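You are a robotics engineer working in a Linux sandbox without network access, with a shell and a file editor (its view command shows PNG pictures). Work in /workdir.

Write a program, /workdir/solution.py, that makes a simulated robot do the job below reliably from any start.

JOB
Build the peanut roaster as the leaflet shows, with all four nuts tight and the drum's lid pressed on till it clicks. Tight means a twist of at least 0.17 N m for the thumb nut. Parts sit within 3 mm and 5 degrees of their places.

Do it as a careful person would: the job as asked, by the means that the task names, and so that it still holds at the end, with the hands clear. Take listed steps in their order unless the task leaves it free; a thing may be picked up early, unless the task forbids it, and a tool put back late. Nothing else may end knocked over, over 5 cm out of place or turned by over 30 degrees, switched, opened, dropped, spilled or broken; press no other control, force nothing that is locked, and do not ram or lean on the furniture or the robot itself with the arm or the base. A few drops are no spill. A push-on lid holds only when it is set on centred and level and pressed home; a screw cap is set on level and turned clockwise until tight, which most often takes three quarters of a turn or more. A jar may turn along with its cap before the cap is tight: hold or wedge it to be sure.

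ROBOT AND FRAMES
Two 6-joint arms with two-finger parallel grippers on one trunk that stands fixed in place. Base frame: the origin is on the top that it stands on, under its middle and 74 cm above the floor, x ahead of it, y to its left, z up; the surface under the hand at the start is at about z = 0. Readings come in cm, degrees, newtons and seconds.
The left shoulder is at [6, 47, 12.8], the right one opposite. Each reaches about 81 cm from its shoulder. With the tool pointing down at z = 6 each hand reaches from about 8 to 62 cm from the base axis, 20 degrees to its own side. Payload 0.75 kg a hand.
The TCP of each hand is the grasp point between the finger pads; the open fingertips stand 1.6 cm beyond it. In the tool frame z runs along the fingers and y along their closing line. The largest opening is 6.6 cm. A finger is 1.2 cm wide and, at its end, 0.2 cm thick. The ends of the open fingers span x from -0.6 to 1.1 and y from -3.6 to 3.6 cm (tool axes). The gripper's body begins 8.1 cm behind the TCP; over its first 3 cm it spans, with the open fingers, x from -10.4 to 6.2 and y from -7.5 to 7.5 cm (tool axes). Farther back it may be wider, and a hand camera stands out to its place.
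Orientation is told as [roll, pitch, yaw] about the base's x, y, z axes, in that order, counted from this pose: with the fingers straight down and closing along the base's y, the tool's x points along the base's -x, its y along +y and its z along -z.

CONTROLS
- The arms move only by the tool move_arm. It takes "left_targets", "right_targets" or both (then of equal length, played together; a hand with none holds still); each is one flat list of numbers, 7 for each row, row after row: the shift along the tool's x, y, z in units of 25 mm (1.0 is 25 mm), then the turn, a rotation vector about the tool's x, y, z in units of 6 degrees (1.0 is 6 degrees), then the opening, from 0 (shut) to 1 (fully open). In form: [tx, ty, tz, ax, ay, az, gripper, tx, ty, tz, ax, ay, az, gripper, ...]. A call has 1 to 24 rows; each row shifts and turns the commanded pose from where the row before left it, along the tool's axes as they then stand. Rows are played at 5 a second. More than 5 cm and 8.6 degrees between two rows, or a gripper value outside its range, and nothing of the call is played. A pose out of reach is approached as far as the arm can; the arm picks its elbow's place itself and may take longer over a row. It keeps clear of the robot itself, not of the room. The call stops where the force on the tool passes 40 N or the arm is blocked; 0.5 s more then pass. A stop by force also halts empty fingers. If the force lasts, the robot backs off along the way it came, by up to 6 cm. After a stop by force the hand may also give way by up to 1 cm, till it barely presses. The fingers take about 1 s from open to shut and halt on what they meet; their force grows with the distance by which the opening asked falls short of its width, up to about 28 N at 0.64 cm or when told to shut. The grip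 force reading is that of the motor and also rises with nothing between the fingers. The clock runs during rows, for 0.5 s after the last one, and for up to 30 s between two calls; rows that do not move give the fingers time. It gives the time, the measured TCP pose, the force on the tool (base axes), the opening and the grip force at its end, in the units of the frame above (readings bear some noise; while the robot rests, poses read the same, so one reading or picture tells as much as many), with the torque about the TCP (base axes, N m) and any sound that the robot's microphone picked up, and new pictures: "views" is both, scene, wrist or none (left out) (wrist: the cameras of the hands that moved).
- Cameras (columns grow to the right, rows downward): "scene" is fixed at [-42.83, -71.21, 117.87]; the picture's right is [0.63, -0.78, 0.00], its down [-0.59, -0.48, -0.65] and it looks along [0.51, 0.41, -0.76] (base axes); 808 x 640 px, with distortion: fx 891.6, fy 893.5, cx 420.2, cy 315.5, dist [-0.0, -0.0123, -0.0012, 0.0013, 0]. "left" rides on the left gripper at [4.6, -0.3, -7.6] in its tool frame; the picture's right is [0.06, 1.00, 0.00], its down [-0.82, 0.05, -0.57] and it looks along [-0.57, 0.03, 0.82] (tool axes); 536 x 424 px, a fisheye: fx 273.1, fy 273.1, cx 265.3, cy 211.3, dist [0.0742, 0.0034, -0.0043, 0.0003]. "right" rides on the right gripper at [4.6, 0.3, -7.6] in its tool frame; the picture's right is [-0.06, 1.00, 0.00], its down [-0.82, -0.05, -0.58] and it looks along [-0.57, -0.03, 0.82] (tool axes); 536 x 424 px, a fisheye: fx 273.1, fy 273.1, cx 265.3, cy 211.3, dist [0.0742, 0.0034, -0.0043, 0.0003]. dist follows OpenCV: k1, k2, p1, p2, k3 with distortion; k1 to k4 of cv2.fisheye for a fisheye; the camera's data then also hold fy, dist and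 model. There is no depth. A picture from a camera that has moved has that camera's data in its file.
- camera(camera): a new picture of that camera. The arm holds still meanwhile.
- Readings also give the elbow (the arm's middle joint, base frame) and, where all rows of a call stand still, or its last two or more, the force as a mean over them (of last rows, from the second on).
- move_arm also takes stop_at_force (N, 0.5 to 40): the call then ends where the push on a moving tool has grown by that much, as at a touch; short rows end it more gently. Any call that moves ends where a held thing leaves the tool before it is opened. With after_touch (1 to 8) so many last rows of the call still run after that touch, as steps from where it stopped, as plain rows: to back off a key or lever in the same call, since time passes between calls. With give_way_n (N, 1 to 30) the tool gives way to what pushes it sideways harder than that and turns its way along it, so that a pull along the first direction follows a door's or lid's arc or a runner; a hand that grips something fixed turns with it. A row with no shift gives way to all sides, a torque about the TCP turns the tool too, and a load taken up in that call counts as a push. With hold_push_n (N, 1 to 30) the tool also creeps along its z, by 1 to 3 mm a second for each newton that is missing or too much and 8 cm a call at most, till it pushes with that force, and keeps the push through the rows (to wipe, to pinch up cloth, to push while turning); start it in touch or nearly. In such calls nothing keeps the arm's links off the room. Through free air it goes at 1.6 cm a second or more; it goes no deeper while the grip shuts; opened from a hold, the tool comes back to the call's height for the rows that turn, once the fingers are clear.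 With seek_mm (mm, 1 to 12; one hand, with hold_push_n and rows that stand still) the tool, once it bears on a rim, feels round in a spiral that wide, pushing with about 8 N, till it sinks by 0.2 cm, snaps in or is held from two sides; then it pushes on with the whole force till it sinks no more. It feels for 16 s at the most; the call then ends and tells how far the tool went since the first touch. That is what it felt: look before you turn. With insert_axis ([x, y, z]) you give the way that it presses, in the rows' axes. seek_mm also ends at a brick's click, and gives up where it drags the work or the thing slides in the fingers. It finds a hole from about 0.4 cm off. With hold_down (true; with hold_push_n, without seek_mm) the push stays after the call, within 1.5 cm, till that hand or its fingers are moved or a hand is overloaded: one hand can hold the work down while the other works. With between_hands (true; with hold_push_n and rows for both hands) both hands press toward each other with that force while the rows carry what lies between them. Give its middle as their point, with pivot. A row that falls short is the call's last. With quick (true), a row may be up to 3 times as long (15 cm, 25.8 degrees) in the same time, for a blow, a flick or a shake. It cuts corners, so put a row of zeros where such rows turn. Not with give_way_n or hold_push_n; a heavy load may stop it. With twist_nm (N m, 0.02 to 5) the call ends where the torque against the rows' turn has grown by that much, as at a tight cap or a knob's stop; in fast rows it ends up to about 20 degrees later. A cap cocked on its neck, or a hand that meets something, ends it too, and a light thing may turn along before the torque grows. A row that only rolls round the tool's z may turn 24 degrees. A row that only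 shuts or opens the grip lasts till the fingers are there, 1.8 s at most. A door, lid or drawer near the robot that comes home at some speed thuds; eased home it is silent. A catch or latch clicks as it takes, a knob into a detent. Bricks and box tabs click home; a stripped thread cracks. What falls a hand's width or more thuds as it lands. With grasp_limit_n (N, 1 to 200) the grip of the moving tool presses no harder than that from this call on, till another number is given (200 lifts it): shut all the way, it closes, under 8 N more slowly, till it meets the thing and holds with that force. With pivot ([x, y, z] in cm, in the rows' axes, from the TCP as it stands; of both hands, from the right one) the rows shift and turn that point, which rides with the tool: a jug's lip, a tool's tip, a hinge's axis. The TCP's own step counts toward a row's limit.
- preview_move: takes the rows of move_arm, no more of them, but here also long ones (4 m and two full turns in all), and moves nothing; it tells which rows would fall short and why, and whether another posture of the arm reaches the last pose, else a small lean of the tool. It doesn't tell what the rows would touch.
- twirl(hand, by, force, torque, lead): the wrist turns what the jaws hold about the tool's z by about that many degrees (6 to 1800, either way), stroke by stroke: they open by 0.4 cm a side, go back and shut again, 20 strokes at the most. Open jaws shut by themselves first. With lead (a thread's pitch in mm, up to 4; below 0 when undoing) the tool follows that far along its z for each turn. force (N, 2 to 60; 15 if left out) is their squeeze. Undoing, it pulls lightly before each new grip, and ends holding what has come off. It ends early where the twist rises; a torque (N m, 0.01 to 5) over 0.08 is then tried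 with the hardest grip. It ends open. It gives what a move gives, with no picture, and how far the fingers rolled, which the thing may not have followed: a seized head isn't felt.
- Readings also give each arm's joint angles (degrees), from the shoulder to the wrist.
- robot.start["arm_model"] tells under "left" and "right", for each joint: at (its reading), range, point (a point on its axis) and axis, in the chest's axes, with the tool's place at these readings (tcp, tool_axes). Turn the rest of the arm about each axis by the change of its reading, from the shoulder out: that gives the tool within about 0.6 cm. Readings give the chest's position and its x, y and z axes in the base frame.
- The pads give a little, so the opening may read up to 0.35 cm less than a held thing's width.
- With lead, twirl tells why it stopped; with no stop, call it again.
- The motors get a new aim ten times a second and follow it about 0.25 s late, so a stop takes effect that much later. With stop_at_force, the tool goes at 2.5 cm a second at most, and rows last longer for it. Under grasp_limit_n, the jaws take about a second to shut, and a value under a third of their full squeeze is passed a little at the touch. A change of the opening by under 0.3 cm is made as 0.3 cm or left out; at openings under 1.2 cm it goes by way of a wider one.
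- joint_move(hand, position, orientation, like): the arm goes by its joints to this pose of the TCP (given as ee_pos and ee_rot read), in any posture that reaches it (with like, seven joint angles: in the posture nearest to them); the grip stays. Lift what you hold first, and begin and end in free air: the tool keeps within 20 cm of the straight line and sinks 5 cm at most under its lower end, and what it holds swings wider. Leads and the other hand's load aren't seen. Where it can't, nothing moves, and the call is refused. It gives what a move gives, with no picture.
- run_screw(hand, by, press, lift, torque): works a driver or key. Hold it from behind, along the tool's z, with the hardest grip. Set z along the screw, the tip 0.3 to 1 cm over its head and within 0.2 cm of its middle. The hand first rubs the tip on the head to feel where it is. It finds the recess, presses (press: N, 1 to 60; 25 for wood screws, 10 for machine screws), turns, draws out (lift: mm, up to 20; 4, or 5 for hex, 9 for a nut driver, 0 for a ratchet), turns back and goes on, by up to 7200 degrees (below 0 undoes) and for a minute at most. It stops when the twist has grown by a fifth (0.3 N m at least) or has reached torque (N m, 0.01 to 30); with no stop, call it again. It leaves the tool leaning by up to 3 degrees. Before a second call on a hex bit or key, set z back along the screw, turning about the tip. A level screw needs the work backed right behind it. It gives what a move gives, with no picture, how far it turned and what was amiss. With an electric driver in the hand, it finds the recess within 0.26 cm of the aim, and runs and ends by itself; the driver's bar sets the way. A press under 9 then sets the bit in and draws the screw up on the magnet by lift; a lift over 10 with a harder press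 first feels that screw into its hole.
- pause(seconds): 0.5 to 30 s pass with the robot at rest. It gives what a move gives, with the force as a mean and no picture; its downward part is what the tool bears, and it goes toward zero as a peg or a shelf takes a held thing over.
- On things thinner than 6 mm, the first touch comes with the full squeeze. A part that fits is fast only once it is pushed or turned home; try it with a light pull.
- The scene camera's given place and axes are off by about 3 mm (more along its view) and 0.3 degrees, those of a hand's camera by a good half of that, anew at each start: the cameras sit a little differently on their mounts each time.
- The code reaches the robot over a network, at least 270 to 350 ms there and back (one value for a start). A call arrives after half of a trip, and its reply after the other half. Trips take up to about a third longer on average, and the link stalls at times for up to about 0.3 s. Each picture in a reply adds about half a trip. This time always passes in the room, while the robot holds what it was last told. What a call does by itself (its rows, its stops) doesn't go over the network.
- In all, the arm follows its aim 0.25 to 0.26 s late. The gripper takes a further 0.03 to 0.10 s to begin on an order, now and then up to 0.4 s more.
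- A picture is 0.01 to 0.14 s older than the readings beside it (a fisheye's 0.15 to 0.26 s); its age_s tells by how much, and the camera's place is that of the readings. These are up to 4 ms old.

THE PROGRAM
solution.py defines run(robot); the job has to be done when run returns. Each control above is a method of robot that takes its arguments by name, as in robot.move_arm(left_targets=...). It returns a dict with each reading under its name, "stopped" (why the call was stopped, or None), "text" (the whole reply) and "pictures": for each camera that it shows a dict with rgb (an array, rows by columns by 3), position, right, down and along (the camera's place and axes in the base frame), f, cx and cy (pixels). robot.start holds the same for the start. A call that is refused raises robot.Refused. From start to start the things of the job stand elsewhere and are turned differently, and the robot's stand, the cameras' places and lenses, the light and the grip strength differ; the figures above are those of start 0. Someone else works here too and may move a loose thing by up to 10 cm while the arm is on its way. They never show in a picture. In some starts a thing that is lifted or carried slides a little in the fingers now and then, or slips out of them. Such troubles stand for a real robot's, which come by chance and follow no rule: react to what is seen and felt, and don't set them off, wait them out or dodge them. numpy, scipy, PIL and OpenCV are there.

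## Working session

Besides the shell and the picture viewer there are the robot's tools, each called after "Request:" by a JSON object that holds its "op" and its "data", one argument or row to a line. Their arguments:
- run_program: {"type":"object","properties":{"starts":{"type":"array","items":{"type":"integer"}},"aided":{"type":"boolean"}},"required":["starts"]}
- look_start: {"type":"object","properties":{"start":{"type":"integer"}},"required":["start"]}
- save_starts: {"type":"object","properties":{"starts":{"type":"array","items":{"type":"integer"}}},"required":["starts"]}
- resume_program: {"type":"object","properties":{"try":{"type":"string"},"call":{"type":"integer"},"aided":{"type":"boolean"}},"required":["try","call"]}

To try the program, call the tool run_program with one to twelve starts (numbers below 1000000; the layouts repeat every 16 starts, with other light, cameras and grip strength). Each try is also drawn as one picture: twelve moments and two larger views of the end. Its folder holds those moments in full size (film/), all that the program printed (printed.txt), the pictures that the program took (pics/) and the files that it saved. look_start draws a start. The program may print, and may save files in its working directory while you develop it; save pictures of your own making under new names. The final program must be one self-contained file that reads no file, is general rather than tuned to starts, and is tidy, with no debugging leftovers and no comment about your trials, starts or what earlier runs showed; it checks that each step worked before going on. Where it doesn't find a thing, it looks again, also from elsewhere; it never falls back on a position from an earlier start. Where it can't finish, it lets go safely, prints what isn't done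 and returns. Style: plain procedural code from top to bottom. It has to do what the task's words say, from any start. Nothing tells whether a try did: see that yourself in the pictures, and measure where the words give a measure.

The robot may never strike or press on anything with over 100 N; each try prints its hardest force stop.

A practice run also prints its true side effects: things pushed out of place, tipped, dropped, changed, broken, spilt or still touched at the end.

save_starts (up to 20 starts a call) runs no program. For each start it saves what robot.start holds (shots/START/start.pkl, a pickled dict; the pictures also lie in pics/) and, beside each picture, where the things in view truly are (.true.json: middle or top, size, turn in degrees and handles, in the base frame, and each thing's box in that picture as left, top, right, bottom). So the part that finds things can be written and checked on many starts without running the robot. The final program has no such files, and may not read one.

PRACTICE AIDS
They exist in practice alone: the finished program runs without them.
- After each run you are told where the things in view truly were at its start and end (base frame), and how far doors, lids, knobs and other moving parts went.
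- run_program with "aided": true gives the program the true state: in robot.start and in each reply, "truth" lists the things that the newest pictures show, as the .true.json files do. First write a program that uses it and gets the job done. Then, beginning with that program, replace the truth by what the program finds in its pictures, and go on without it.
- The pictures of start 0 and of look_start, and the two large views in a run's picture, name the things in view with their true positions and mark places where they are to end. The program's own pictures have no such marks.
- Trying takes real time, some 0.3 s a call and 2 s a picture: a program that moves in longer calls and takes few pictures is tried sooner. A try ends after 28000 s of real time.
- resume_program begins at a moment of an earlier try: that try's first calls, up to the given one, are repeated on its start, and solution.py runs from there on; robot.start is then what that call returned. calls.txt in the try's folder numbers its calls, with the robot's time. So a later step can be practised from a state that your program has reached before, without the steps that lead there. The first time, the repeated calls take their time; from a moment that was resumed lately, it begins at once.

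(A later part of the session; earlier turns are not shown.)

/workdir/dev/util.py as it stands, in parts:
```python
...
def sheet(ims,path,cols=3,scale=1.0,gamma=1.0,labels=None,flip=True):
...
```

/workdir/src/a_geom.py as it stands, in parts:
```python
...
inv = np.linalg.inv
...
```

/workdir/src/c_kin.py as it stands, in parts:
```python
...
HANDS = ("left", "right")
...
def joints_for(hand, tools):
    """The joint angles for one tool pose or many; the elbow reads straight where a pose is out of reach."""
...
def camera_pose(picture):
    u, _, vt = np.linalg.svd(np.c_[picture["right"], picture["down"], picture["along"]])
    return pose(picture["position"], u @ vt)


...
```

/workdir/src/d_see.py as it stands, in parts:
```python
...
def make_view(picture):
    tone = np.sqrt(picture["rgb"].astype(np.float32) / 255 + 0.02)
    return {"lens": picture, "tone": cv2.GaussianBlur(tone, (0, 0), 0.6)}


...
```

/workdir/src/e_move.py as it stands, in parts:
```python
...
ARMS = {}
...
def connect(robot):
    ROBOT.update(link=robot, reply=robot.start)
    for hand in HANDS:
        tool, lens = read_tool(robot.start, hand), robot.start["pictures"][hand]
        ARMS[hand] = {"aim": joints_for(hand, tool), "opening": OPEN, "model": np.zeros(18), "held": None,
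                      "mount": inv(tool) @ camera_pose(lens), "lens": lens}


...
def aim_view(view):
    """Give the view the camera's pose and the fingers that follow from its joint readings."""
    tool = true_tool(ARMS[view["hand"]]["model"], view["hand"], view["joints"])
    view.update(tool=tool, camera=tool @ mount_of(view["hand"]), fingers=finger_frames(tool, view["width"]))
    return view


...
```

```bash
cd /workdir && cat src/a_geom.py src/b_models.py
```

```text
import cv2
import numpy as np
from scipy.optimize import least_squares
from scipy.spatial import ConvexHull
from scipy.spatial.transform import Rotation

# ---------------------------------------------------------------- poses
# Lengths are in cm, angles in degrees, poses are 4 x 4 matrices.

UP = np.array([0.0, 0.0, 1.0])
inv = np.linalg.inv
norm = np.linalg.norm


def pose(place=(0, 0, 0), turn=None):
    result = np.eye(4)
    result[:3, 3] = place
    if turn is not None:
        result[:3, :3] = turn
    return result


def shift(x=0.0, y=0.0, z=0.0):
    return pose((x, y, z))


def spin(x=0.0, y=0.0, z=0.0):
    """The turn by a rotation vector."""
    return pose(turn=cv2.Rodrigues(np.radians([x, y, z]))[0])


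def step_pose(step):
    """The pose for six numbers: a shift and a rotation vector."""
    return pose(step[:3], cv2.Rodrigues(np.radians(step[3:6]))[0])


def pose_step(frame):
    return np.r_[frame[:3, 3], Rotation.from_matrix(frame[:3, :3]).as_rotvec(degrees=True)]


def apply(frame, points):
    return np.asarray(points, float) @ frame[:3, :3].T + frame[:3, 3]


def unit(vectors):
    return vectors / np.maximum(norm(vectors, axis=-1, keepdims=True), 1e-9)


def heading(vector):
    return np.degrees(np.arctan2(vector[1], vector[0]))


def angle_between(a, b):
    return np.degrees(np.arccos(np.clip(unit(a) @ unit(b), -1, 1)))


def wrap(angle, period=360.0):
    return (angle + period / 2) % period - period / 2


# ---------------------------------------------------------------- shapes
# A shape is a union of convex solids, with sample points along its edges.


def box(x0, x1, y0, y1, z0, z1):
    return np.array([[x, y, z] for x in (x0, x1) for y in (y0, y1) for z in (z0, z1)], float)


def circle(radius, at, axis=2, centre=(0, 0), sides=32):
    angles = np.arange(sides) * 2 * np.pi / sides
    flat = np.c_[centre[0] + radius * np.cos(angles), centre[1] + radius * np.sin(angles)]
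    return np.insert(flat, axis, at, axis=1)


def lathe(profile, axis=2, centre=(0, 0), sides=32):
    """A round solid from (radius, place along the axis) pairs."""
    return np.vstack([circle(radius, at, axis, centre, sides) for radius, at in profile])


def extrude(outline, lo, hi, axis):
    flat = np.array(outline, float)
    return np.vstack([np.insert(flat, axis, at, axis=1) for at in (lo, hi)])


def rounded_slab(x, y, height, radius):
    """A slab of half sizes x and y whose level edges are rounded."""
    layers = []
    for angle in np.radians(np.arange(0, 91, 15)):
        inset, rise = radius * (1 - np.cos(angle)), radius * (1 - np.sin(angle))
        layers.append(box(inset - x, x - inset, inset - y, y - inset, rise, height - rise))
    return np.vstack(layers)


def mirrored(solids, axes):
    for axis in axes:
        solids = solids + [solid * np.where(np.arange(3) == axis, -1, 1) for solid in solids]
    return solids


def depth_outside(shape, points):
    """How far each point lies outside the shape (below 0: inside)."""
    beyond = points @ shape["planes"][:, :3].T + shape["planes"][:, 3]
    return np.maximum.reduceat(beyond, shape["firsts"], axis=1).min(axis=1)


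def make_shape(solids, marks=(), spacing=0.25):
    """marks are closed outlines drawn on a face, such as the rims of holes: (points, normal)."""
    planes, firsts, edges, offset = [], [], [], 0
    for points in solids:
        hull = ConvexHull(points)
        firsts.append(sum(map(len, planes)))
        planes.append(np.unique(np.round(hull.equations, 5) + 0.0, axis=0))
        for face, others in enumerate(hull.neighbors):
            for other in others[others > face]:
                one, two = hull.equations[face, :3], hull.equations[other, :3]
                if one @ two < 0.9995:
                    a, b = np.intersect1d(hull.simplices[face], hull.simplices[other])
                    edges.append((a + offset, b + offset, one, two, one @ two > 0.955))
        offset += len(points)
    for points, normal in marks:
        count = len(points)
        edges += [(offset + i, offset + (i + 1) % count, normal, normal, False) for i in range(count)]
        offset += count
    corners = np.vstack(list(solids) + [points for points, _ in marks])
    rows = []
    for a, b, one, two, smooth in edges:
        length = norm(corners[b] - corners[a])
        count = max(1, int(round(length / spacing)))
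        rows += [(a, b, (i + 0.5) / count, *one, *two, smooth, length / count) for i in range(count)]
    rows = np.array(rows, float)
    a, b = corners[rows[:, 0].astype(int)], corners[rows[:, 1].astype(int)]
    points, one, two = a + rows[:, 2:3] * (b - a), rows[:, 3:6], rows[:, 6:9]
    lo, hi = corners.min(axis=0), corners.max(axis=0)
    shape = {"planes": np.vstack(planes), "firsts": np.array(firsts), "corners": np.vstack(solids), "solids": solids,
             "middle": (lo + hi) / 2, "radius": norm(corners - (lo + hi) / 2, axis=1).max(), "bounds": box(*np.c_[lo, hi].ravel())}
    out, flush = np.zeros(len(points), bool), np.zeros(len(points), bool)
    for face, other in ((one, two), (two, one)):
        onward = unit(other - face * np.sum(face * other, axis=1, keepdims=True))
        bare = depth_outside(shape, points - 0.02 * onward + 0.005 * face) > 0
        under, over = (depth_outside(shape, points + 0.02 * onward + rise * face) < 0 for rise in (-0.002, 0.005))
        out |= bare
        flush |= bare & under & ~over & (norm(face - other, axis=1) > 0.31)
    keep = out & ~flush
    shape.update(points=points[keep], along=unit(b - a)[keep], one=one[keep], two=two[keep],
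                 smooth=rows[keep, 9] > 0, length=rows[keep, 10], rows=rows[keep])
    skin = np.vstack([shape["corners"], shape["points"]])
    shape["skin"] = skin[np.unique(np.round(skin / 0.4), axis=0, return_index=True)[1]]
    return shape


def hidden_by(shape, points, eye, margin):
    """Which points the shape, grown by margin, hides from the eye (all in the shape's frame)."""
    planes = shape["planes"].astype(np.float32)
    start = points.astype(np.float32) @ planes[:, :3].T + (planes[:, 3] - np.float32(margin))
    end = (planes[:, :3] @ eye + planes[:, 3] - margin).astype(np.float32)
    cross = start / np.where(np.abs(start - end) < 1e-6, np.float32(1e-6), start - end)
    enter = np.where(start > 0, np.where(end > 0, np.float32(2), cross), np.float32(0))
    leave = np.where((end > 0) & (start <= 0), cross, np.float32(1))
    firsts = shape["firsts"]
    return (np.maximum.reduceat(enter, firsts, axis=1) < np.minimum.reduceat(leave, firsts, axis=1)).any(axis=1)


def body(shape, frame):
    """A shape at a pose, with the box round it."""
    corners = apply(frame, shape["bounds"])
    return shape, frame, corners.min(axis=0), corners.max(axis=0)


def clearance(bodies, others, enough):
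    """About the least distance between two sets of bodies, up to enough; below 0 where they overlap."""
    least = enough
    for one in bodies:
        for two in others:
            if np.all(one[2] < two[3] + least) and np.all(two[2] < one[3] + least):
                for probe, solid in ((one, two), (two, one)):
                    points = apply(probe[1], probe[0]["skin"])
                    points = points[np.all((points > solid[2] - enough) & (points < solid[3] + enough), axis=1)]
                    if len(points):
                        least = min(least, depth_outside(solid[0], apply(inv(solid[1]), points)).min())
    return least


def project(lens, points):
    """Pixels of points given in the camera's frame."""
    x, y, z = points[..., 0], points[..., 1], points[..., 2]
    k = lens["dist"]
    if lens["model"] == "fisheye":
        radius = np.maximum(np.hypot(x, y), 1e-9)
        theta = np.arctan2(radius, z)
        t2 = np.minimum(theta * theta, 2.0)
        scale = theta * (1 + t2 * (k[0] + t2 * (k[1] + t2 * (k[2] + t2 * k[3])))) / radius
        u, v = x * scale, y * scale
    else:
        z = np.maximum(z, 1e-3)
        x, y = x / z, y / z
        r2 = np.minimum(x * x + y * y, 1.0)
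        scale = 1 + r2 * (k[0] + r2 * (k[1] + r2 * k[4]))
        u = x * scale + 2 * k[2] * x * y + k[3] * (r2 + 2 * x * x)
        v = y * scale + k[2] * (r2 + 2 * y * y) + 2 * k[3] * x * y
    return np.stack([lens["f"] * u + lens["cx"], lens["fy"] * v + lens["cy"]], axis=-1)


def rays_of(lens, pixels):
    """Unit rays, in the camera's frame, through pixels."""
    matrix = np.array([[lens["f"], 0, lens["cx"]], [0, lens["fy"], lens["cy"]], [0, 0, 1]])
    undistort = cv2.fisheye.undistortPoints if lens["model"] == "fisheye" else cv2.undistortPoints
    flat = undistort(np.array(pixels, float).reshape(-1, 1, 2), matrix, np.array(lens["dist"], float)).reshape(-1, 2)
    return unit(np.c_[flat, np.ones(len(flat))])


# ---------------------------------------------------------------- the parts
# Each part's frame has its origin under the middle, x along its length and z up.
# The drum's origin is on its axis, with the crank toward +x and the neck up.

POST_X, POST_Y = 8.8, 5.8


def base_shape():
    x, y = POST_X, POST_Y
    post = [box(x - 0.88, x + 0.88, y + 0.2, y + 0.88, 1, 6.2), box(x + 0.2, x + 0.88, y - 0.88, y + 0.88, 1, 6.2),
            box(x - 0.88, x - 0.2, y - 0.88, y - 0.2, 1, 6.2), box(x - 0.4, x + 0.88, y - 0.4, y + 0.88, 1, 6.2),
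            lathe([(0.3, 6.2), (0.3, 8.0), (0.2, 8.2)], centre=(x, y), sides=24)]
    ribs = mirrored([box(-4.47, 4.47, 4.52, 4.82, 1, 1.3)], [1]) + mirrored([box(7.37, 7.67, -2.47, 2.47, 1, 1.3)], [0])
    return make_shape([rounded_slab(10.5, 7.5, 1.0, 0.35)] + mirrored(post, [0, 1]) + ribs)


def pan_shape():
    cuts = [-7.25] + [x + side * 0.48 for x in (-4.8, -1.6, 1.6, 4.8) for side in (-1, 1)] + [7.25]
    wall = [box(-7.25, 7.25, 4.11, 4.4, 0.38, 1.38)]
    wall += [box(a, b, 4.11, 4.4, 1.38, 2) for a, b in zip(cuts[::2], cuts[1::2])]
    end = box(6.96, 7.25, -4.11, 4.11, 0.38, 2)
    return make_shape([box(-7.25, 7.25, -4.4, 4.4, 0, 0.38)] + mirrored(wall, [1]) + mirrored([end], [0]))


def bar_shape():
    return make_shape([box(-5, 5, -0.4, 0.4, 0.42, 2), box(-3.9, 3.9, -0.4, 0.4, 0, 0.42)], spacing=0.2)


def panel_shape(half, holes):
    rims = [(circle(0.28, side * 0.15, 1, (2.0 * i - holes + 1, 2.37), 12), np.array([0.0, side, 0.0]))
            for side in (-1, 1) for i in range(holes)]
    return make_shape([box(-half, half, -0.15, 0.15, 0, 5.1)], rims, 0.2)


def bridge_shape():
    prong = extrude([(1.16, 3.77), (2.07, 3.77), (2.07, 6), (1.16, 6)], -0.68, 0.68, 1)
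    rims = [(circle(0.355, z, 2, (x, 0), 16), UP * way) for x in (-POST_Y, POST_Y) for z, way in ((0, -1), (0.75, 1))]
    solids = [box(-6.8, 6.8, -1, 1, 0, 0.75), box(-2.07, 2.07, -0.68, 0.68, 0.75, 3.77)] + mirrored([prong], [0])
    return make_shape(solids, rims, 0.2)


def bearing_shape():
    def prong(width, lo, hi):
        return extrude([(0.555, 0), (width, 0), (width, 2.8), (0.905, 2.8), (0.555, 1.97)], lo, hi, 1)

    prongs = mirrored([prong(1.1, -0.78, 0.78)] + mirrored([prong(1.6, 0.78, 1.1)], [1]), [0])
    return make_shape([box(-0.555, 0.555, -1.1, 1.1, 0, 0.78)] + prongs, spacing=0.12)


def nut_shape():
    rims = [(circle(0.35, 1.5, sides=20), UP), (circle(0.35, 0, sides=20), -UP)]
    return make_shape([lathe([(1.2, 0.45), (1.2, 1.5)], sides=48), lathe([(0.7, 0), (0.7, 0.45)])], rims, 0.12)


def lid_shape():
    knob = lathe([(0.7, 1.07), (0.7, 2.4), (0.55, 2.6)], sides=24)
    return make_shape([lathe([(2.31, 0), (2.31, 1.07)], sides=64), knob], spacing=0.15)


def drum_shape():
    ends = mirrored([lathe([(4.3, 6.13), (4.3, 6.47)], 0, sides=48), lathe([(0.91, 6.47), (0.91, 7.38)], 0, sides=24)], [0])
    handle = lathe([(0.83, 11.6), (0.83, 16.2), (0.58, 16.63), (0.23, 16.8)], 0, (0, -5.41), 24)
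    solids = [lathe([(4.21, -6.13), (4.21, 6.13)], 0, sides=48), lathe([(0.4, -10.6), (0.4, 11.05)], 0, sides=24),
              lathe([(2.03, 3), (2.03, 5.9)], sides=48), box(11.05, 11.6, -0.77, 0.77, -6.3, 0.67), handle]
    return make_shape(solids + ends, [(circle(1.81, 5.9, sides=48), UP)])


SHAPES = {"base": base_shape(), "pan": pan_shape(), "bar": bar_shape(), "long": panel_shape(8.35, 7),
          "short": panel_shape(5.35, 4), "bridge": bridge_shape(), "bearing": bearing_shape(),
          "nut": nut_shape(), "lid": lid_shape(), "drum": drum_shape()}


# ---------------------------------------------------------------- the gripper and the room

FINGER = [np.array([[x, y, 1.5 - back] for back in (0, 5.6) for x in (0.89 + 0.186 * back, -0.11 - 0.369 * back)
                    for y in (0.104 * back - 0.02, 0.14 + 0.464 * back)]),
          extrude([(-2.2, -4.1), (1.9, -4.1), (2.6, -6), (-2.45, -5.9), (-2.3, -8.1), (2.3, -8.1)], 0.4, 2.9, 1),
          lathe([(0.85, 0.4), (0.85, 2.6)], 1, (2.25, -5.5), 8)]
FINGERS = {side: make_shape([solid * [1, side, 1] for solid in FINGER]) for side in (-1, 1)}
OPEN_BLADES = make_shape(mirrored([FINGER[0] + [0, 3.3, 0]], [1]), spacing=0.12)
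PALM = make_shape([box(-2.6, 2.6, -7.5, 7.5, -11.2, -8.1), box(-10.4, -2.6, -2.4, 2.4, -13.5, -8.1),
                   box(2.6, 6.2, -1.6, 1.6, -10.5, -6.8), box(-3.2, 3.2, -3.5, 3.5, -23, -11.2)], spacing=1)
UPPER_LINK = make_shape([box(-8, -3.5, -3.2, 3.2, 10, 32), box(-3.5, 2.5, -4.5, 4.5, 27, 33)], spacing=2)
FORE_LINK = make_shape([box(-2.5, 2.5, -4, 4, 0, 30)], spacing=2)
ARM_FOOT = make_shape([lathe([(10.8, 0), (10.8, 1.2)], sides=12), lathe([(7.6, 1.2), (7.6, 8)], sides=12),
                       lathe([(6, 8), (6, 16)], sides=12)], spacing=1)
TABLE = make_shape([box(-30, 90, -90, 90, -20, 0)], spacing=200)
WALL = make_shape([box(-30, 90, 0, 20, 0, 90)], spacing=200)
FURNITURE = make_shape([box(72, 90, -90, 90, 0, 90), lathe([(6, 0), (6, 70)], sides=8),
                        extrude([(54, 0), (61, 32), (75, 32), (75, 0)], -21, 28, 1)], spacing=2)
```

```bash
cd /workdir && cat src/c_kin.py src/d_see.py src/e_move.py
```

```text
# ---------------------------------------------------------------- the arms
# Joint angles are: waist, shoulder, elbow, forearm roll, wrist pitch, wrist roll, with the signs of the right arm.

HANDS = ("left", "right")
SHOULDERS = {"left": np.array([6.0, 47.0, 12.8]), "right": np.array([6.0, -47.0, 12.8])}
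UPPER_ARM, FOREARM, HAND, ELBOW_SET = 30.585, 30.0, 19.97, 11.23
JOINT_LOW = np.array([-170.0, -70.0, 26.0, -170.0, 12.0, -170.0])
JOINT_HIGH = np.array([170.0, 67.0, 160.0, 170.0, 122.0, 170.0])
DOWN = np.diag([-1.0, 1.0, -1.0])


def joint_frames(hand, q):
    """The frame after each joint, and last that of the tool."""
    frames = [pose(SHOULDERS[hand]) @ spin(z=q[0])]
    for link in (spin(y=q[1] + ELBOW_SET), shift(z=UPPER_ARM) @ spin(y=q[2] - ELBOW_SET), spin(z=q[3]),
                 shift(z=FOREARM) @ spin(y=q[4]), spin(z=q[5]), shift(z=HAND)):
        frames.append(frames[-1] @ link)
    return frames


def tool_at(hand, q):
    return joint_frames(hand, q)[-1]


def joints_for(hand, tools):
    """The joint angles for one tool pose or many; the elbow reads straight where a pose is out of reach."""
    wrist = tools[..., :3, 3] - HAND * tools[..., :3, 2] - SHOULDERS[hand]
    x, y, z = wrist[..., 0], wrist[..., 1], wrist[..., 2]
    waist = np.arctan2(y, x)
    bend = np.arccos(np.clip((x * x + y * y + z * z - UPPER_ARM ** 2 - FOREARM ** 2) / (2 * UPPER_ARM * FOREARM), -1, 1))
    lean = np.arctan2(np.hypot(x, y), z) - np.arctan2(FOREARM * np.sin(bend), UPPER_ARM + FOREARM * np.cos(bend))
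    forearm = Rotation.from_euler("ZY", np.stack([waist, lean + bend], axis=-1)).as_matrix()
    rest = np.swapaxes(forearm, -1, -2) @ tools[..., :3, :3]
    angles = [waist, lean, bend, np.arctan2(rest[..., 1, 2], rest[..., 0, 2]),
              np.arccos(np.clip(rest[..., 2, 2], -1, 1)), np.arctan2(rest[..., 2, 1], -rest[..., 2, 0])]
    return np.degrees(np.stack(angles, axis=-1)) + [0, -ELBOW_SET, ELBOW_SET, 0, 0, 0]


def within_reach(q):
    return np.all((q > JOINT_LOW) & (q < JOINT_HIGH), axis=-1)


def read_tool(reply, hand):
    return pose(reply[hand + "_ee_pos"], Rotation.from_euler("xyz", reply[hand + "_ee_rot"], degrees=True).as_matrix() @ DOWN)


def camera_pose(picture):
    u, _, vt = np.linalg.svd(np.c_[picture["right"], picture["down"], picture["along"]])
    return pose(picture["position"], u @ vt)


def true_tool(model, hand, q):
    """Where the tool truly is at the joint readings q.

    The model holds the errors of the six readings, of the arm's footing and of the camera's mount.
    """
    return shift(*SHOULDERS[hand]) @ step_pose(model[6:12]) @ shift(*-SHOULDERS[hand]) @ tool_at(hand, q + model[:6])


def readings_for(model, hand, tools):
    """The joint readings at which the tool truly has these poses."""
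    footing = shift(*SHOULDERS[hand]) @ step_pose(model[6:12]) @ shift(*-SHOULDERS[hand])
    return joints_for(hand, inv(footing) @ tools) - model[:6]


def finger_frames(tool, opening):
    return [(FINGERS[side], tool @ shift(y=side * opening / 2)) for side in (-1, 1)]


def hand_bodies(tool, opening):
    return [body(*finger) for finger in finger_frames(tool, opening)] + [body(PALM, tool)]


def link_bodies(hand, q):
    frames = joint_frames(hand, q)
    return [body(UPPER_LINK, frames[1]), body(FORE_LINK, frames[3])]


# ---------------------------------------------------------------- fitting shapes to pictures
# A view holds a picture, its lens, the camera's pose and the shapes of the fingers in front of it.


def make_view(picture):
    tone = np.sqrt(picture["rgb"].astype(np.float32) / 255 + 0.02)
    return {"lens": picture, "tone": cv2.GaussianBlur(tone, (0, 0), 0.6)}


def pixels_of(view, points):
    return project(view["lens"], apply(inv(view["camera"]), points))


def in_picture(view, pixels, border=4):
    height, width = view["tone"].shape[:2]
    return np.all((pixels > border) & (pixels < [width - 1 - border, height - 1 - border]), axis=-1)


def unhidden(view, points, blockers, margin=0.04):
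    """Which points neither the fingers nor the blockers, pairs of shape and pose, hide."""
    free = np.ones(len(points), bool)
    for (shape, frame), grow in [(item, 0.08) for item in view["fingers"]] + [(item, margin) for item in blockers]:
        local, eye = apply(inv(frame), points), apply(inv(frame), view["camera"][:3, 3])
        rays = local - eye
        nearest = eye + rays * np.clip(rays @ (shape["middle"] - eye) / np.sum(rays * rays, axis=1), 0, 1)[:, None]
        near = np.nonzero(free & (norm(nearest - shape["middle"], axis=1) < shape["radius"] + grow))[0]
        if len(near):
            free[near] = ~hidden_by(shape, local[near], eye, grow)
    return free


def visible_edges(view, shape, frame, blockers=()):
    """The numbers of the shape's edge samples that show in the view."""
    eye = apply(inv(frame), view["camera"][:3, 3])
    sight = eye - shape["points"]
    one, two = np.sum(shape["one"] * sight, axis=1) > 0, np.sum(shape["two"] * sight, axis=1) > 0
    seen = np.nonzero(np.where(shape["smooth"], one != two, one | two))[0]
    seen = seen[in_picture(view, pixels_of(view, apply(frame, shape["points"][seen])))]
    seen = seen[unhidden(view, apply(frame, shape["points"][seen]), blockers)]
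    return seen[~hidden_by(shape, shape["points"][seen], eye, -0.012)]


def edge_lines(view, shape, frame, seen):
    """Pixels, normals and lengths in the picture of edge samples."""
    pixels = pixels_of(view, apply(frame, shape["points"][seen]))
    run = (pixels_of(view, apply(frame, shape["points"][seen] + 0.01 * shape["along"][seen])) - pixels) / 0.01
    return pixels, unit(run)[:, ::-1] * [-1, 1], norm(run, axis=1) * shape["length"][seen]


def match_edges(view, pixels, normals, spread):
    """How far along each normal the likeliest edge of the picture lies, and how sure that is."""
    steps = np.arange(-np.ceil(2.5 * spread) - 1, np.ceil(2.5 * spread) + 1.1, 0.5)
    profile = 0
    for aside in (-1, 0, 1):
        where = (pixels + aside * normals[:, ::-1] * [-1, 1])[:, None] + steps[None, :, None] * normals[:, None]
        profile = profile + cv2.remap(view["tone"], where.astype(np.float32), None, cv2.INTER_CUBIC, borderMode=cv2.BORDER_REPLICATE) / 3
    slope = norm(profile[:, 2:] - profile[:, :-2], axis=2)
    before, here, after = slope[:, :-2], slope[:, 1:-1], slope[:, 2:]
    peak = (here > before) & (here >= after) & (here > 0.01)
    offsets = steps[2:-2] + 0.25 * peak * (before - after) / np.minimum(before - 2 * here + after, -1e-9)
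    merit = peak * here ** 1.5 / (here ** 1.5 + 0.05 ** 1.5) * np.exp(-0.5 * (offsets / spread) ** 2)
    best = np.arange(len(pixels)), merit.argmax(axis=1)
    return offsets[best], merit[best]


def fit_shape(views, shape, frame, doubt, blockers=(), spreads=(4, 3, 2, 1.5, 1, 1), prior=None):
    """Move the shape till its edges lie on those of the views.

    doubt says how far it may be from the prior pose, in cm and degrees along and about its own axes.
    Gives the pose, how well its edges were found, the length of edge in view and the information on the pose.
    """
    prior = frame if prior is None else prior
    firmness = 1 / np.array(doubt, float) ** 2
    nudges = [step_pose(row) for row in np.diag([0.001] * 3 + [0.01] * 3)]
    for spread in spreads:
        slopes, misses, merits, lengths = [np.zeros((0, 6))], [[]], [[]], [[]]
        for view in views:
            seen = visible_edges(view, shape, frame, blockers)
            if len(seen):
                pixels, normals, length = edge_lines(view, shape, frame, seen)
                offsets, merit = match_edges(view, pixels, normals, spread)
                moved = pixels_of(view, np.array([apply(frame @ nudge, shape["points"][seen]) for nudge in nudges]))
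                slopes.append(np.sum((moved - pixels) * normals, axis=2).T / ([0.001] * 3 + [0.01] * 3))
                misses.append(offsets), merits.append(merit), lengths.append(np.minimum(length, 6))
        slopes, misses, merits, lengths = (np.concatenate(rows) for rows in (slopes, misses, merits, lengths))
        step, off = np.zeros(6), pose_step(inv(prior) @ frame)
        for _ in range(5):
            weights = merits * lengths / (1 + (2 * (misses - slopes @ step) / spread) ** 2) / (4 * spread)
            information = (slopes.T * weights) @ slopes
            step = np.linalg.solve(information + np.diag(firmness), (slopes.T * weights) @ misses - firmness * off)
        frame = frame @ step_pose(step)
    return {"pose": frame, "score": merits @ lengths / max(lengths.sum(), 1.0), "length": lengths.sum(), "information": information}


def edge_maps(view):
    """For eight directions, how much of an edge across that direction each pixel shows."""
    if "maps" not in view:
        tone = cv2.GaussianBlur(view["tone"], (0, 0), 0.8)
        dx, dy = cv2.Sobel(tone, -1, 1, 0) / 4, cv2.Sobel(tone, -1, 0, 1) / 4
        slopes = [norm(np.float32(np.cos(angle)) * dx + np.float32(np.sin(angle)) * dy, axis=2) for angle in np.arange(8) * np.pi / 8]
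        clear = [np.maximum(slopes[k] - 1.5 * slopes[k - 4], 0) for k in range(8)]
        view["maps"] = np.array([cv2.GaussianBlur(edge / (edge + 0.04), (0, 0), 1.2) for edge in clear])
    return view["maps"]


def slide_shape(view, shape, frame, reach, blockers=()):
    """Slide the shape across the picture by up to reach pixels to where its edges fit best; gives the merit and the pose."""
    seen = visible_edges(view, shape, frame, blockers)
    if len(seen) < 5:
        return 0.0, frame
    seen = seen[::max(1, len(seen) // 250)]
    pixels, normals, lengths = edge_lines(view, shape, frame, seen)
    if view.get("padding", -1) < reach:
        view["padding"], view["padded"] = reach, np.pad(edge_maps(view), ((0, 0), (reach, reach), (reach, reach)))
    ways = np.round(np.arctan2(normals[:, 1], normals[:, 0]) / np.pi * 8).astype(int) % 8
    total, size = 0, 2 * reach + 1
    for way, (x, y), length in zip(ways, np.round(pixels).astype(int) + view["padding"] - reach, lengths.astype(np.float32)):
        total = total + length * view["padded"][way, y:y + size, x:x + size]
    down, right = np.unravel_index(total.argmax(), total.shape)
    start, end = rays_of(view["lens"], pixels.mean(axis=0) + [[0, 0], [right - reach, down - reach]])
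    swing = view["camera"] @ spin(*np.degrees(np.cross(start, end))) @ inv(view["camera"])
    return total.max() / lengths.sum(), swing @ frame


# ---------------------------------------------------------------- moving and looking

OPEN = 6.6
ROW_UNITS = np.array([2.5, 2.5, 2.5, 6.0, 6.0, 6.0])
JOINT_AXES = (2, 1, 1, 2, 1, 2)
LINK_WEIGHTS = ((1, 0.8, 20.0), (3, 0.7, 18.0), (5, 0.9, 9.0))
JOINT_GIVE = np.array([0.0, 0.014, 0.011, 0.07, 0.07, 0.0])
JOINT_DRAG = np.array([0.07, 0.3, 0.3, 0.15, 0.2, 0.2])
SIGNS = {"left": np.array([-1, 1, 1, -1, 1, -1]), "right": np.ones(6)}

ROBOT = {}
ARMS = {}
WORLD = {"parts": [], "boards": [], "wall": 59.5}


class Trouble(Exception):
    """A step did not work."""


def connect(robot):
    ROBOT.update(link=robot, reply=robot.start)
    for hand in HANDS:
        tool, lens = read_tool(robot.start, hand), robot.start["pictures"][hand]
        ARMS[hand] = {"aim": joints_for(hand, tool), "opening": OPEN, "model": np.zeros(18), "held": None,
                      "mount": inv(tool) @ camera_pose(lens), "lens": lens}


def call(name, **arguments):
    ROBOT["reply"] = getattr(ROBOT["link"], name)(**arguments)
    return ROBOT["reply"]


def read_joints(hand):
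    return joints_for(hand, read_tool(ROBOT["reply"], hand))


def tool_now(hand):
    return true_tool(ARMS[hand]["model"], hand, read_joints(hand))


def width_now(hand):
    return ROBOT["reply"][hand + "_grip_width"]


def joints_to(hand, tools):
    return readings_for(ARMS[hand]["model"], hand, tools)


def mount_of(hand):
    return ARMS[hand]["mount"] @ step_pose(ARMS[hand]["model"][12:])


def aim_view(view):
    """Give the view the camera's pose and the fingers that follow from its joint readings."""
    tool = true_tool(ARMS[view["hand"]]["model"], view["hand"], view["joints"])
    view.update(tool=tool, camera=tool @ mount_of(view["hand"]), fingers=finger_frames(tool, view["width"]))
    return view


def look(hand):
    picture = ROBOT["link"].camera(camera=hand)["pictures"][hand]
    joints = joints_for(hand, camera_pose(picture) @ inv(ARMS[hand]["mount"]))
    return aim_view(dict(make_view(picture), hand=hand, joints=joints, width=width_now(hand)))


def droop(hand, q, way):
    """How far the joints come to rest from their aim, under their load and after turning this way."""
    frames = joint_frames(hand, q)
    load = np.zeros(6)
    for link, weight, reach in LINK_WEIGHTS:
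        centre = frames[link][:3, 3] + reach * frames[link][:3, 2]
        for joint in range(link + 1):
            arm, axis = centre - frames[joint][:3, 3], frames[joint][:3, JOINT_AXES[joint]]
            load[joint] += weight * (arm[0] * axis[1] - arm[1] * axis[0])
    sag = JOINT_GIVE * load
    return sag - (JOINT_DRAG + 0.4 * np.abs(sag)) * np.tanh(np.asarray(way) / 0.5)


def short_rows(hand, start, corners, stride=4.6, turn=8.3):
    """Joint poses through the corners that lie no more than a row apart."""
    rows = []
    for corner in corners:
        count = 1
        while True:
            steps = [start + (corner - start) * i / count for i in range(count + 1)]
            tools = [tool_at(hand, q) for q in steps]
            moves = np.array([pose_step(inv(a) @ b) for a, b in zip(tools, tools[1:])])
            excess = max(norm(moves[:, :3], axis=1).max() / stride, norm(moves[:, 3:], axis=1).max() / turn)
            if excess <= 1:
                break
            count = max(count + 1, int(count * excess))
        rows += steps[1:]
        start = corner
    return rows


def drive(paths, **options):
    """Send each hand in paths through its joint aims; tells whether they all ran without a stop."""
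    paths = {hand: short_rows(hand, ARMS[hand]["aim"], corners) for hand, corners in paths.items()}
    count = max(map(len, paths.values()))
    for first in range(0, count, 24):
        targets = {}
        for hand, path in paths.items():
            arm, rows = ARMS[hand], []
            for q in (path + path[-1:] * count)[first:min(first + 24, count)]:
                rows += [*(pose_step(inv(tool_at(hand, arm["aim"])) @ tool_at(hand, q)) / ROW_UNITS), arm["opening"] / OPEN]
                arm["aim"] = q
            targets[hand + "_targets"] = [float(number) for number in rows]
        if call("move_arm", views="none", **targets, **options)["stopped"]:
            for hand in paths:
                ARMS[hand]["aim"] = read_joints(hand)
            return False
    return True
```

```bash
cd /workdir && cat dev/e5.py dev/logwrap.py dev/off.py dev/util.py dev/build.sh; ls runs/007_start0 runs/007_start0/pics | head -80; cat dev/k6.py dev/k4.py
```

```text
SURVEY = np.array([[25, -15, 110, -35, 65, -145], [5, 25, 65, -20, 100, -85], [15, -15, 110, -25, 90, -60], [10, -15, 105, -20, 115, -15],
                   [35, 0, 95, 15, 105, 20], [50, 15, 75, -15, 60, -125], [60, 15, 75, -10, 105, -30], [75, 10, 75, 0, 95, 75],
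                   [25, 30, 60, 35, 110, 70], [25, 5, 100, 45, 60, 140], [55, -10, 95, 30, 65, 120]], float)
PARK = np.array([10, -15, 105, 0, 90, 0.0])
def run(robot):
    connect(robot)
    drive({h: [PARK * SIGNS[h]] for h in HANDS})
    order = {"right": [0, 1, 2, 3, 4, 5, 6, 7, 8, 9, 10], "left": [10, 9, 8, 7, 6, 5, 4, 3, 2, 1, 0]}
    order = {"right": [3, 2, 1, 0, 3, 4, 5, 6, 7, 8, 9, 10], "left": [10, 9, 8, 7, 6, 5, 4, 3, 2, 1, 0, 3]}
    for i in range(12):
        drive({h: [SURVEY[order[h][i]] * SIGNS[h]] for h in HANDS})
        for h in HANDS: look(h)
    drive({h: [PARK * SIGNS[h]] for h in HANDS})
    robot.camera(camera="scene")


# ---- development log
import pickle, time, traceback
DEVLOG = {"calls": [], "notes": []}
class Logged:
    def __init__(self, robot):
        self.robot, self.start, self.Refused = robot, robot.start, robot.Refused
        DEVLOG["start"] = self.strip(robot.start)
    def strip(self, r):
        return dict(r, pictures={c: {k: v for k, v in p.items() if k != "rgb"} for c, p in (r.get("pictures") or {}).items()})
    def __getattr__(self, name):
        def f(**kw):
            try:
                r = getattr(self.robot, name)(**kw)
            except self.Refused as e:
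                DEVLOG["calls"].append((name, kw, {"refused": str(e)})); note("REFUSED", name, str(e)[:300]); raise
            DEVLOG["calls"].append((name, kw, self.strip(r)))
            if r.get("stopped"): note("STOPPED", name, r["stopped"])
            return r
        return f
def note(*words):
    np.set_printoptions(suppress=True, linewidth=250, precision=2)
    line = "[%d %.0fs] " % (len(DEVLOG["calls"]), ROBOT["reply"]["time"]) + " ".join(("%.2f" % w) if isinstance(w, float) else str(w) for w in words)
    DEVLOG["notes"].append(line)
    with open("notes.txt", "a") as f: f.write(line + "\n")
real_run = run
def run(robot):
    t0 = time.time()
    try:
        real_run(Logged(robot))
    except Exception:
        print(traceback.format_exc()[-1500:])
    finally:
        pickle.dump(DEVLOG, open("log.pkl", "wb")); print("real %.0f cpu %.0f" % (time.time() - t0, time.process_time()))
import sys,pickle,time,glob,os
sys.path.insert(0,'/workdir/dev')
from util import sheet
for f in ('a_geom','b_models','c_kin','d_see'): exec(open(f'/workdir/src/{f}.py').read())
np.set_printoptions(suppress=True,linewidth=200,precision=2)
def precise(r,h):
    T=read_tool(r,h);q0=joints_for(h,T);s=[1]*6 if h=='right' else [-1,1,1,-1,1,-1]
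    qr=np.delete(r[h+'_joint angles'],2)*s
    def res(q):
        F=joint_frames(h,q);d=pose_step(inv(T)@F[-1])
        return np.r_[d[:3]/0.01,d[3:]/0.1,(F[2][:3,3]-r[h+'_elbow'])/0.03,(q-qr)/0.12]
    return least_squares(res,q0).x
def draw(view,items,scale=2,crop=None,gamma=0.65,blockers=()):
    im=(255*(view['lens']['rgb']/255.)**gamma).astype(np.uint8)
    im=cv2.resize(im,None,fx=scale,fy=scale,interpolation=cv2.INTER_CUBIC)
    allp=[]
    for shape,T,col in items:
        idx=visible_edges(view,shape,T,blockers)
        px=pixels_of(view,apply(T,shape['points'][idx]));allp.append(px)
        for p in (px+0.5)*scale-0.5: cv2.circle(im,(int(round(p[0]*16)),int(round(p[1]*16))),10,col,-1,cv2.LINE_AA,4)
    if crop=='auto':
        a=np.vstack(allp);lo=np.maximum(a.min(0)-12,0);hi=a.max(0)+12;crop=(lo[0],lo[1],hi[0],hi[1])
    if crop is not None: im=im[int(crop[1]*scale):int(crop[3]*scale),int(crop[0]*scale):int(crop[2]*scale)]
    return im
def topview(p,z=0,x=(-10,85),y=(-85,80),k=4,C=None):
    C=camera_pose(p) if C is None else C
    Y,Xg=np.meshgrid(np.arange(y[1],y[0],-1/k),np.arange(x[1],x[0],-1/k))
    px=project(dict(p,model=p.get('model','pinhole')),apply(inv(C),np.stack([Xg,Y,0*Y+z],-1))).astype(np.float32)
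    return cv2.remap(p['rgb'],px,None,cv2.INTER_LINEAR)
import pickle, cv2, numpy as np, sys
def pics(run):
    L=pickle.load(open(f'/workdir/runs/{run}/log.pkl','rb'))
    out=[];last=L[0][2]
    for tag,cmd,r in L:
        if 'time' in r: last=r
        if tag.startswith('pic'):
            c=tag.split()[1]
            out.append(dict(tag=tag,cam=c,pic=r['pictures'][c],truth=r.get('truth'),read=last,cmd=cmd))
    return out
def sheet(ims,path,cols=3,scale=1.0,gamma=1.0,labels=None,flip=True):
    o=[]
    for i,im in enumerate(ims):
        im=im[::-1,::-1,::-1] if flip else im[:,:,::-1]
        im=cv2.resize(np.ascontiguousarray(im),None,fx=scale,fy=scale,interpolation=cv2.INTER_CUBIC)
        if gamma!=1: im=(255*(im/255.)**gamma).astype(np.uint8)
        if labels is not None: cv2.putText(im,str(labels[i]),(8,22),0,0.6,(0,255,255),2)
        o.append(im)
    H=max(i.shape[0] for i in o);W=max(i.shape[1] for i in o)
    o=[cv2.copyMakeBorder(i,0,H-i.shape[0],0,W-i.shape[1],0) for i in o]
    while len(o)%cols: o.append(np.zeros_like(o[0]))
    cv2.imwrite(path,np.vstack([np.hstack(o[i:i+cols]) for i in range(0,len(o),cols)]))
#!/bin/sh
cd /workdir; cat "$@" > solution.py; python3 -c "import ast;ast.parse(open('solution.py').read())" && wc -l solution.py
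runs/007_start0:
calls.txt
film
film.png
log.pkl
pics
printed.txt
solution.py

runs/007_start0/pics:
000_left.json
000_left.png
000_right.json
000_right.png
000_scene.json
000_scene.png
003_left.json
003_left.png
005_right.json
005_right.png
007_left.json
007_left.png
008_right.json
008_right.png
011_left.json
011_left.png
012_right.json
012_right.png
014_left.json
014_left.png
015_right.json
015_right.png
019_left.json
019_left.png
020_right.json
020_right.png
022_left.json
022_left.png
023_right.json
023_right.png
027_left.json
027_left.png
028_right.json
028_right.png
030_left.json
030_left.png
031_right.json
031_right.png
034_left.json
034_left.png
035_right.json
035_right.png
037_left.json
037_left.png
038_right.json
038_right.png
041_left.json
041_left.png
042_right.json
042_right.png
045_left.json
045_left.png
046_right.json
046_right.png
048_scene.json
048_scene.png
exec(open('/workdir/dev/off.py').read())
def loads(h,q):
    F=joint_frames(h,q);out=[]
    masses=[(1,0.8,F[1]@shift(z=20)),(2,0.7,F[3]@shift(z=18)),(4,0.9,F[5]@shift(z=9))]
    for j,ax in enumerate((2,1,1,2,1,2)):
        a=F[j][:3,ax];p=F[j][:3,3]
        out.append(sum(np.cross(M[:3,3]-p,[0,0,-m])@a for k,m,M in masses if k>=j)/50)
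    return np.array(out)
for st,h in ((0,'right'),(2,'right'),(4,'left'),(4,'right'),(5,'left'),(5,'right')):
    L=pickle.load(open(f'runs/005_start{st}/log.pkl','rb'));rows=[];prev=None
    for tag,cmd,r in L[1:]:
        if tag=='set '+h: dset=pose_step(inv(cmd[h])@read_tool(r,h))
        if tag.startswith('pic') or not tag.endswith(h): continue
        c=joints_for(h,cmd[h]);q=precise(r,h)
        if prev is not None and tag.split()[0] in('view','away','park','arrive'): rows.append((cmd[h],q,c-prev,loads(h,q)))
        prev=c
    T=np.array([r[0] for r in rows]);Q=np.array([r[1] for r in rows]);D=np.array([r[2] for r in rows]);G=np.array([r[3] for r in rows])
    def err(x): return Q-joints_for(h,T@step_pose(x[:6]))-(x[6:12]*G-(x[12:18]+x[18:24]*np.abs(G))*np.sign(D))
    def res(x): return np.r_[(err(x)*(np.abs(D)>2)).ravel()/0.15,x[:3]/0.5,x[3:6]/1,x[6:12]/2,x[18:24]/0.5]
    s=least_squares(res,np.zeros(24));x=s.x
    print(st,h,'dset',dset,'delta',x[:6],'\n   sag',x[6:12],'fr',x[12:18],'frload',x[18:],'rms',np.sqrt(((err(x)*(np.abs(D)>2))**2).mean(0)),'G',G.mean(0))
exec(open('/workdir/dev/off.py').read())
def loads(h,q):
    F=joint_frames(h,q);out=[]
    masses=[(1,0.8,F[1]@shift(z=20)),(2,0.7,F[3]@shift(z=18)),(4,0.9,F[5]@shift(z=9))]
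    for j,ax in enumerate((2,1,1,2,1,2)):
        a=F[j][:3,ax];p=F[j][:3,3]
        out.append(sum(np.cross(M[:3,3]-p,[0,0,-m])@a for k,m,M in masses if k>=j)/50)
    return np.array(out)
def model(h,r,p,use):
    q=r['q']+p['off']+p['sag']*r['load']+p['back']*r['dir']+p['gain']*(r['q']-[0,10,80,0,85,0])/100
    F=joint_frames(h,q)
    T=F[-1].copy();T[:3,3]+=p['len'][0]*F[1][:3,2]+p['len'][1]*F[3][:3,2]
    S=pose(SHOULDERS[h]);T=S@step_pose(p['root'])@inv(S)@T
    return T@step_pose(p['cam'])@inv(tool_at(h,r['q']))@r['C']
size=dict(off=6,sag=6,back=6,gain=6,len=2,root=6,cam=6)
sd=dict(off=3,sag=2,back=0.3,gain=1,len=0.3,root=np.array([.3,.3,.3,.5,.5,.5]),cam=np.array([.3,.3,.3,1,1,1]))
for st in (0,2,4,5):
  R=pickle.load(open(f'/tmp/k3_{st}.pkl','rb'))
  for h in HANDS:
    rows=[r for r in R if r['h']==h];
    if len(rows)<20: continue
    for i,r in enumerate(rows):
        r['load']=loads(h,r['q']);r['dir']=np.tanh((r['q']-rows[i-1]['q'])/0.5)*('view' in r['tag'])
        w,V=np.linalg.eigh(r['info']);r['L']=(V*np.sqrt(np.maximum(w,0))).T
    med=np.median([r['score'] for r in rows]);rows=[r for r in rows if r['score']>med-0.08]
    for use in (['off','cam'],['off','cam','sag'],['off','cam','sag','root','len'],['off','cam','sag','back'],['off','cam','sag','gain'],list(size)):
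        def unpack(x):
            p={k:np.zeros(n) for k,n in size.items()};i=3
            for k in use: p[k]=x[i:i+size[k]]*sd[k];i+=size[k]
            return p,rows[0]['W']@shift(x[0]*.03,x[1]*.03)@spin(z=x[2]*.3)
        def errs(x):
            p,W=unpack(x);return np.array([pose_step(inv(W)@model(h,r,p,use)@r['rel']) for r in rows])
        def res(x): return np.r_[(errs(x)/[.03,.03,.03,.15,.15,.1]).ravel(),x]
        s=least_squares(res,np.zeros(3+sum(size[k] for k in use)),loss='soft_l1',f_scale=2,max_nfev=12);p,W=unpack(s.x)
        print(st,h,len(rows),'rms',np.sqrt((errs(s.x)**2).mean(0)).round(3),*[f'{k}{p[k]}' for k in use])
```

View /workdir/start0/pics/000_scene.png

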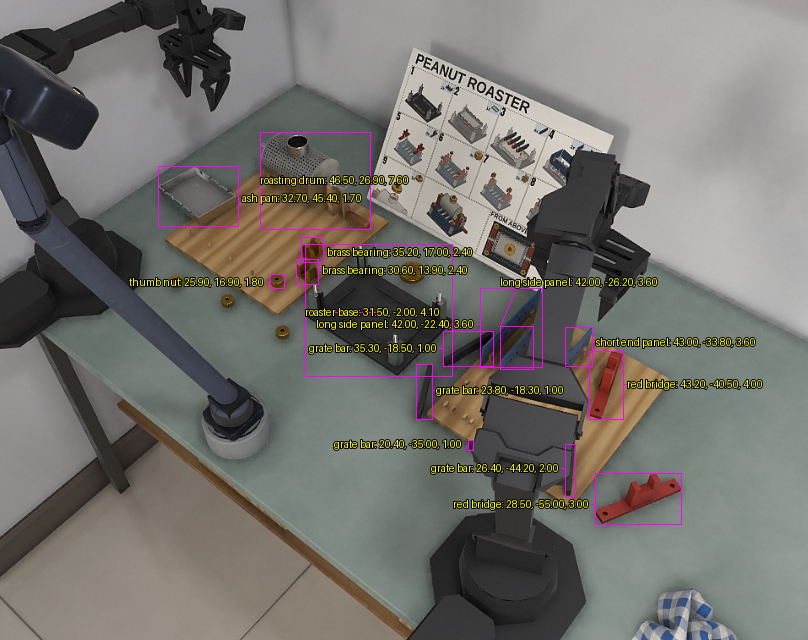

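```bash
cd /workdir && cat > dev/load.py <<'EOF'
exec(open('/workdir/dev/off.py').read())
exec(open('/workdir/src/e_move.py').read())
def load_run(name):
    """-> log, list of (call number, camera, picture, reply before)"""
    d=f'/workdir/runs/{name}'
    L=pickle.load(open(d+'/log.pkl','rb'))
    def rgb(n,c): return cv2.imread(f'{d}/pics/{n:03d}_{c}.png')[:,:,::-1].copy()
    for c,p in L['start']['pictures'].items(): p['rgb']=rgb(0,c)
    out=[];last=L['start']
    for i,(nm,kw,r) in enumerate(L['calls']):
        if 'time' in r: last=r
        for c,p in (r.get('pictures') or {}).items():
            p['rgb']=rgb(i+1,c);out.append((i+1,c,p,last,r))
    return L,out
class Fake:
    def __init__(s,start): s.start=start
def survey_views(name):
    L,P=load_run(name);connect(Fake(L['start']));V=[]
    for n,c,p,last,r in P:
        if c=='scene': V.append(dict(make_view(dict(p,model='pinhole')),hand=None,camera=camera_pose(p),fingers=[],n=n,truth=r.get('truth')));continue
        q=joints_for(c,camera_pose(p)@inv(ARMS[c]['mount']))
        V.append(aim_view(dict(make_view(p),hand=c,joints=q,width=last[c+'_grip_width'],n=n,truth=r.get('truth'))))
    return L,V
EOF
cat > /tmp/a.py <<'EOF'
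exec(open('/workdir/dev/load.py').read())
L,V=survey_views('007_start0')
print([ (v['n'],v['hand']) for v in V]); print(L['start']['pictures']['scene'].keys(), V[-1]['truth'])
for h in HANDS:
    sheet([v['lens']['rgb'] for v in V if v['hand']==h],f'/workdir/viz/s_{h}.png',cols=4,scale=0.7,gamma=0.8,labels=[v['n'] for v in V if v['hand']==h])
EOF
python3 /tmp/a.py
```

```text
[ WARN:0@0.860] global loadsave.cpp:275 findDecoder imread_('/workdir/runs/007_start0/pics/004_right.png'): can't open/read file: check file path/integrity
Traceback (most recent call last):
  File "/tmp/a.py", line 2, in <module>
    L,V=survey_views('007_start0')
        ~~~~~~~~~~~~^^^^^^^^^^^^^^
  File "<string>", line 18, in survey_views
  File "<string>", line 13, in load_run
  File "<string>", line 7, in rgb
TypeError: 'NoneType' object is not subscriptable
```

```bash
cd /workdir && head -14 runs/007_start0/calls.txt | cut -c1-200; python3 -c "
import pickle
L=pickle.load(open('runs/007_start0/log.pkl','rb'))
for i,(n,k,r) in enumerate(L['calls'][:12]): print(i+1,n,list(r.get('pictures') or {}), r.get('time'))
print(L['calls'][2][2]['pictures'], L['calls'][2][2]['text'])
"; cat runs/007_start0/pics/005_right.json
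```

```text
1 1.3 s move_arm
2 4.7 s move_arm
3 5.0 s camera
4 5.5 s camera
5 8.1 s move_arm
6 8.4 s camera
7 8.9 s camera
8 12.3 s move_arm
9 12.6 s camera
10 13.1 s camera
11 16.5 s move_arm
12 16.8 s camera
13 17.3 s camera
14 22.3 s move_arm
1 move_arm [] 1.3
2 move_arm [] 4.7
3 camera ['left'] None
4 camera ['right'] None
5 move_arm [] 8.1
6 camera ['left'] None
7 camera ['right'] None
8 move_arm [] 12.3
9 camera ['left'] None
10 camera ['right'] None
11 move_arm [] 16.5
12 camera ['left'] None
{'left': {'position': array([21.23, 10.44, 39.53]), 'right': array([-0.964 ,  0.2451, -0.1025]), 'down': array([ 0.254 ,  0.9633, -0.0864]), 'along': array([ 0.0775, -0.1093, -0.991 ]), 'f': 273.1, 'cx': 265.3, 'cy': 211.3, 'fy': 273.1, 'dist': array([ 0.0742,  0.0034, -0.0043,  0.0003]), 'model': 'fisheye', 'age_s': 0.201}} taken
{"position": [25.05, -47.9, 34.96], "right": [-0.3444, 0.904, -0.2534], "down": [0.9147, 0.3839, 0.1264], "along": [0.2115, -0.1882, -0.9591], "f": 273.1, "cx": 265.3, "cy": 211.3, "fy": 273.1, "dist": [0.0742, 0.0034, -0.0043, 0.0003], "model": "fisheye", "age_s": 0.24}
```

```bash
cd /workdir && python3 - <<'EOF'
s=open('dev/load.py').read()
s=s.replace("""    def rgb(n,c): return cv2.imread(f'{d}/pics/{n:03d}_{c}.png')[:,:,::-1].copy()
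""","""    files={c:sorted(glob.glob(f'{d}/pics/*_{c}.png'),key=lambda f:int(os.path.basename(f).split('_')[0])) for c in ('left','right','scene')}
    def rgb(n,c):
        f=files[c].pop(0)
        return cv2.imread(f)[:,:,::-1].copy()
""")
open('dev/load.py','w').write(s)
EOF
python3 /tmp/a.py
```

```text
[(3, 'left'), (4, 'right'), (6, 'left'), (7, 'right'), (9, 'left'), (10, 'right'), (12, 'left'), (13, 'right'), (15, 'left'), (16, 'right'), (18, 'left'), (19, 'right'), (21, 'left'), (22, 'right'), (24, 'left'), (25, 'right'), (27, 'left'), (28, 'right'), (30, 'left'), (31, 'right'), (33, 'left'), (34, 'right'), (36, 'left'), (37, 'right'), (39, None)]
dict_keys(['position', 'right', 'down', 'along', 'f', 'cx', 'cy', 'fy', 'dist', 'model', 'age_s', 'rgb']) [{'name': 'roaster base', 'centre': [31.5, -2.0, 4.1], 'size': [21.0, 15.0, 8.2], 'yaw': -90.0, 'tilt': 0, 'foot_top_z': [0.0, 8.2]}, {'name': 'ash pan', 'centre': [32.7, 45.4, 1.7], 'size': [14.5, 8.8, 2.0], 'yaw': 82.0, 'tilt': 5, 'foot_top_z': [0.0, 3.4]}, {'name': 'grate bar', 'centre': [35.3, -18.5, 1.0], 'size': [10.0, 0.8, 2.0], 'yaw': -14.0, 'tilt': 0, 'foot_top_z': [0.0, 2.0]}, {'name': 'grate bar', 'centre': [26.4, -44.2, 2.0], 'size': [10.0, 0.8, 2.0], 'yaw': 29.0, 'tilt': 0, 'foot_top_z': [1.0, 3.0]}, {'name': 'grate bar', 'centre': [23.8, -18.3, 1.0], 'size': [10.0, 0.8, 2.0], 'yaw': -152.0, 'tilt': 0, 'foot_top_z': [0.0, 2.0]}, {'name': 'grate bar', 'centre': [20.4, -35.0, 1.0], 'size': [10.0, 0.8, 2.0], 'yaw': -90.0, 'tilt': 0, 'foot_top_z': [0.0, 2.0]}, {'name': 'long side panel', 'centre': [42.0, -22.4, 3.6], 'size': [16.7, 0.3, 5.1], 'yaw': 0.0, 'tilt': 1, 'foot_top_z': [1.0, 6.1]}, {'name': 'short end panel', 'centre': [43.0, -30.0, 3.6], 'size': [10.7, 0.3, 5.1], 'yaw': 0.0, 'tilt': 1, 'foot_top_z':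 [1.0, 6.1]}, {'name': 'red bridge', 'centre': [28.5, -55.0, 3.0], 'size': [2.0, 13.6, 6.0], 'yaw': 62.0, 'tilt': 0, 'foot_top_z': [0.0, 6.0]}, {'name': 'brass bearing', 'centre': [30.6, 13.9, 2.4], 'size': [2.2, 3.2, 2.8], 'yaw': -4.0, 'tilt': 0, 'foot_top_z': [1.0, 3.8]}, {'name': 'long side panel', 'centre': [42.0, -26.2, 3.6], 'size': [16.7, 0.3, 5.1], 'yaw': 0.0, 'tilt': 1, 'foot_top_z': [1.0, 6.1]}, {'name': 'short end panel', 'centre': [43.0, -33.8, 3.6], 'size': [10.7, 0.3, 5.1], 'yaw': 0.0, 'tilt': 1, 'foot_top_z': [1.0, 6.1]}, {'name': 'red bridge', 'centre': [43.2, -40.5, 4.0], 'size': [2.0, 13.6, 6.0], 'yaw': 106.0, 'tilt': 0, 'foot_top_z': [1.0, 7.0]}, {'name': 'brass bearing', 'centre': [35.2, 17.0, 2.4], 'size': [2.2, 3.2, 2.8], 'yaw': -90.0, 'tilt': 0, 'foot_top_z': [1.0, 3.8]}, {'name': 'roasting drum', 'centre': [46.5, 26.9, 7.6], 'size': [27.4, 8.6, 12.4], 'yaw': -90.0, 'tilt': 0, 'foot_top_z': [1.4, 13.8]}, {'name': 'thumb nut', 'centre': [25.9, 16.9, 1.8], 'size': [2.4, 2.4, 1.5], 'yaw': 33.0, 'tilt': 0, 'foot_top_z': [1.0, 2.5]}]
```

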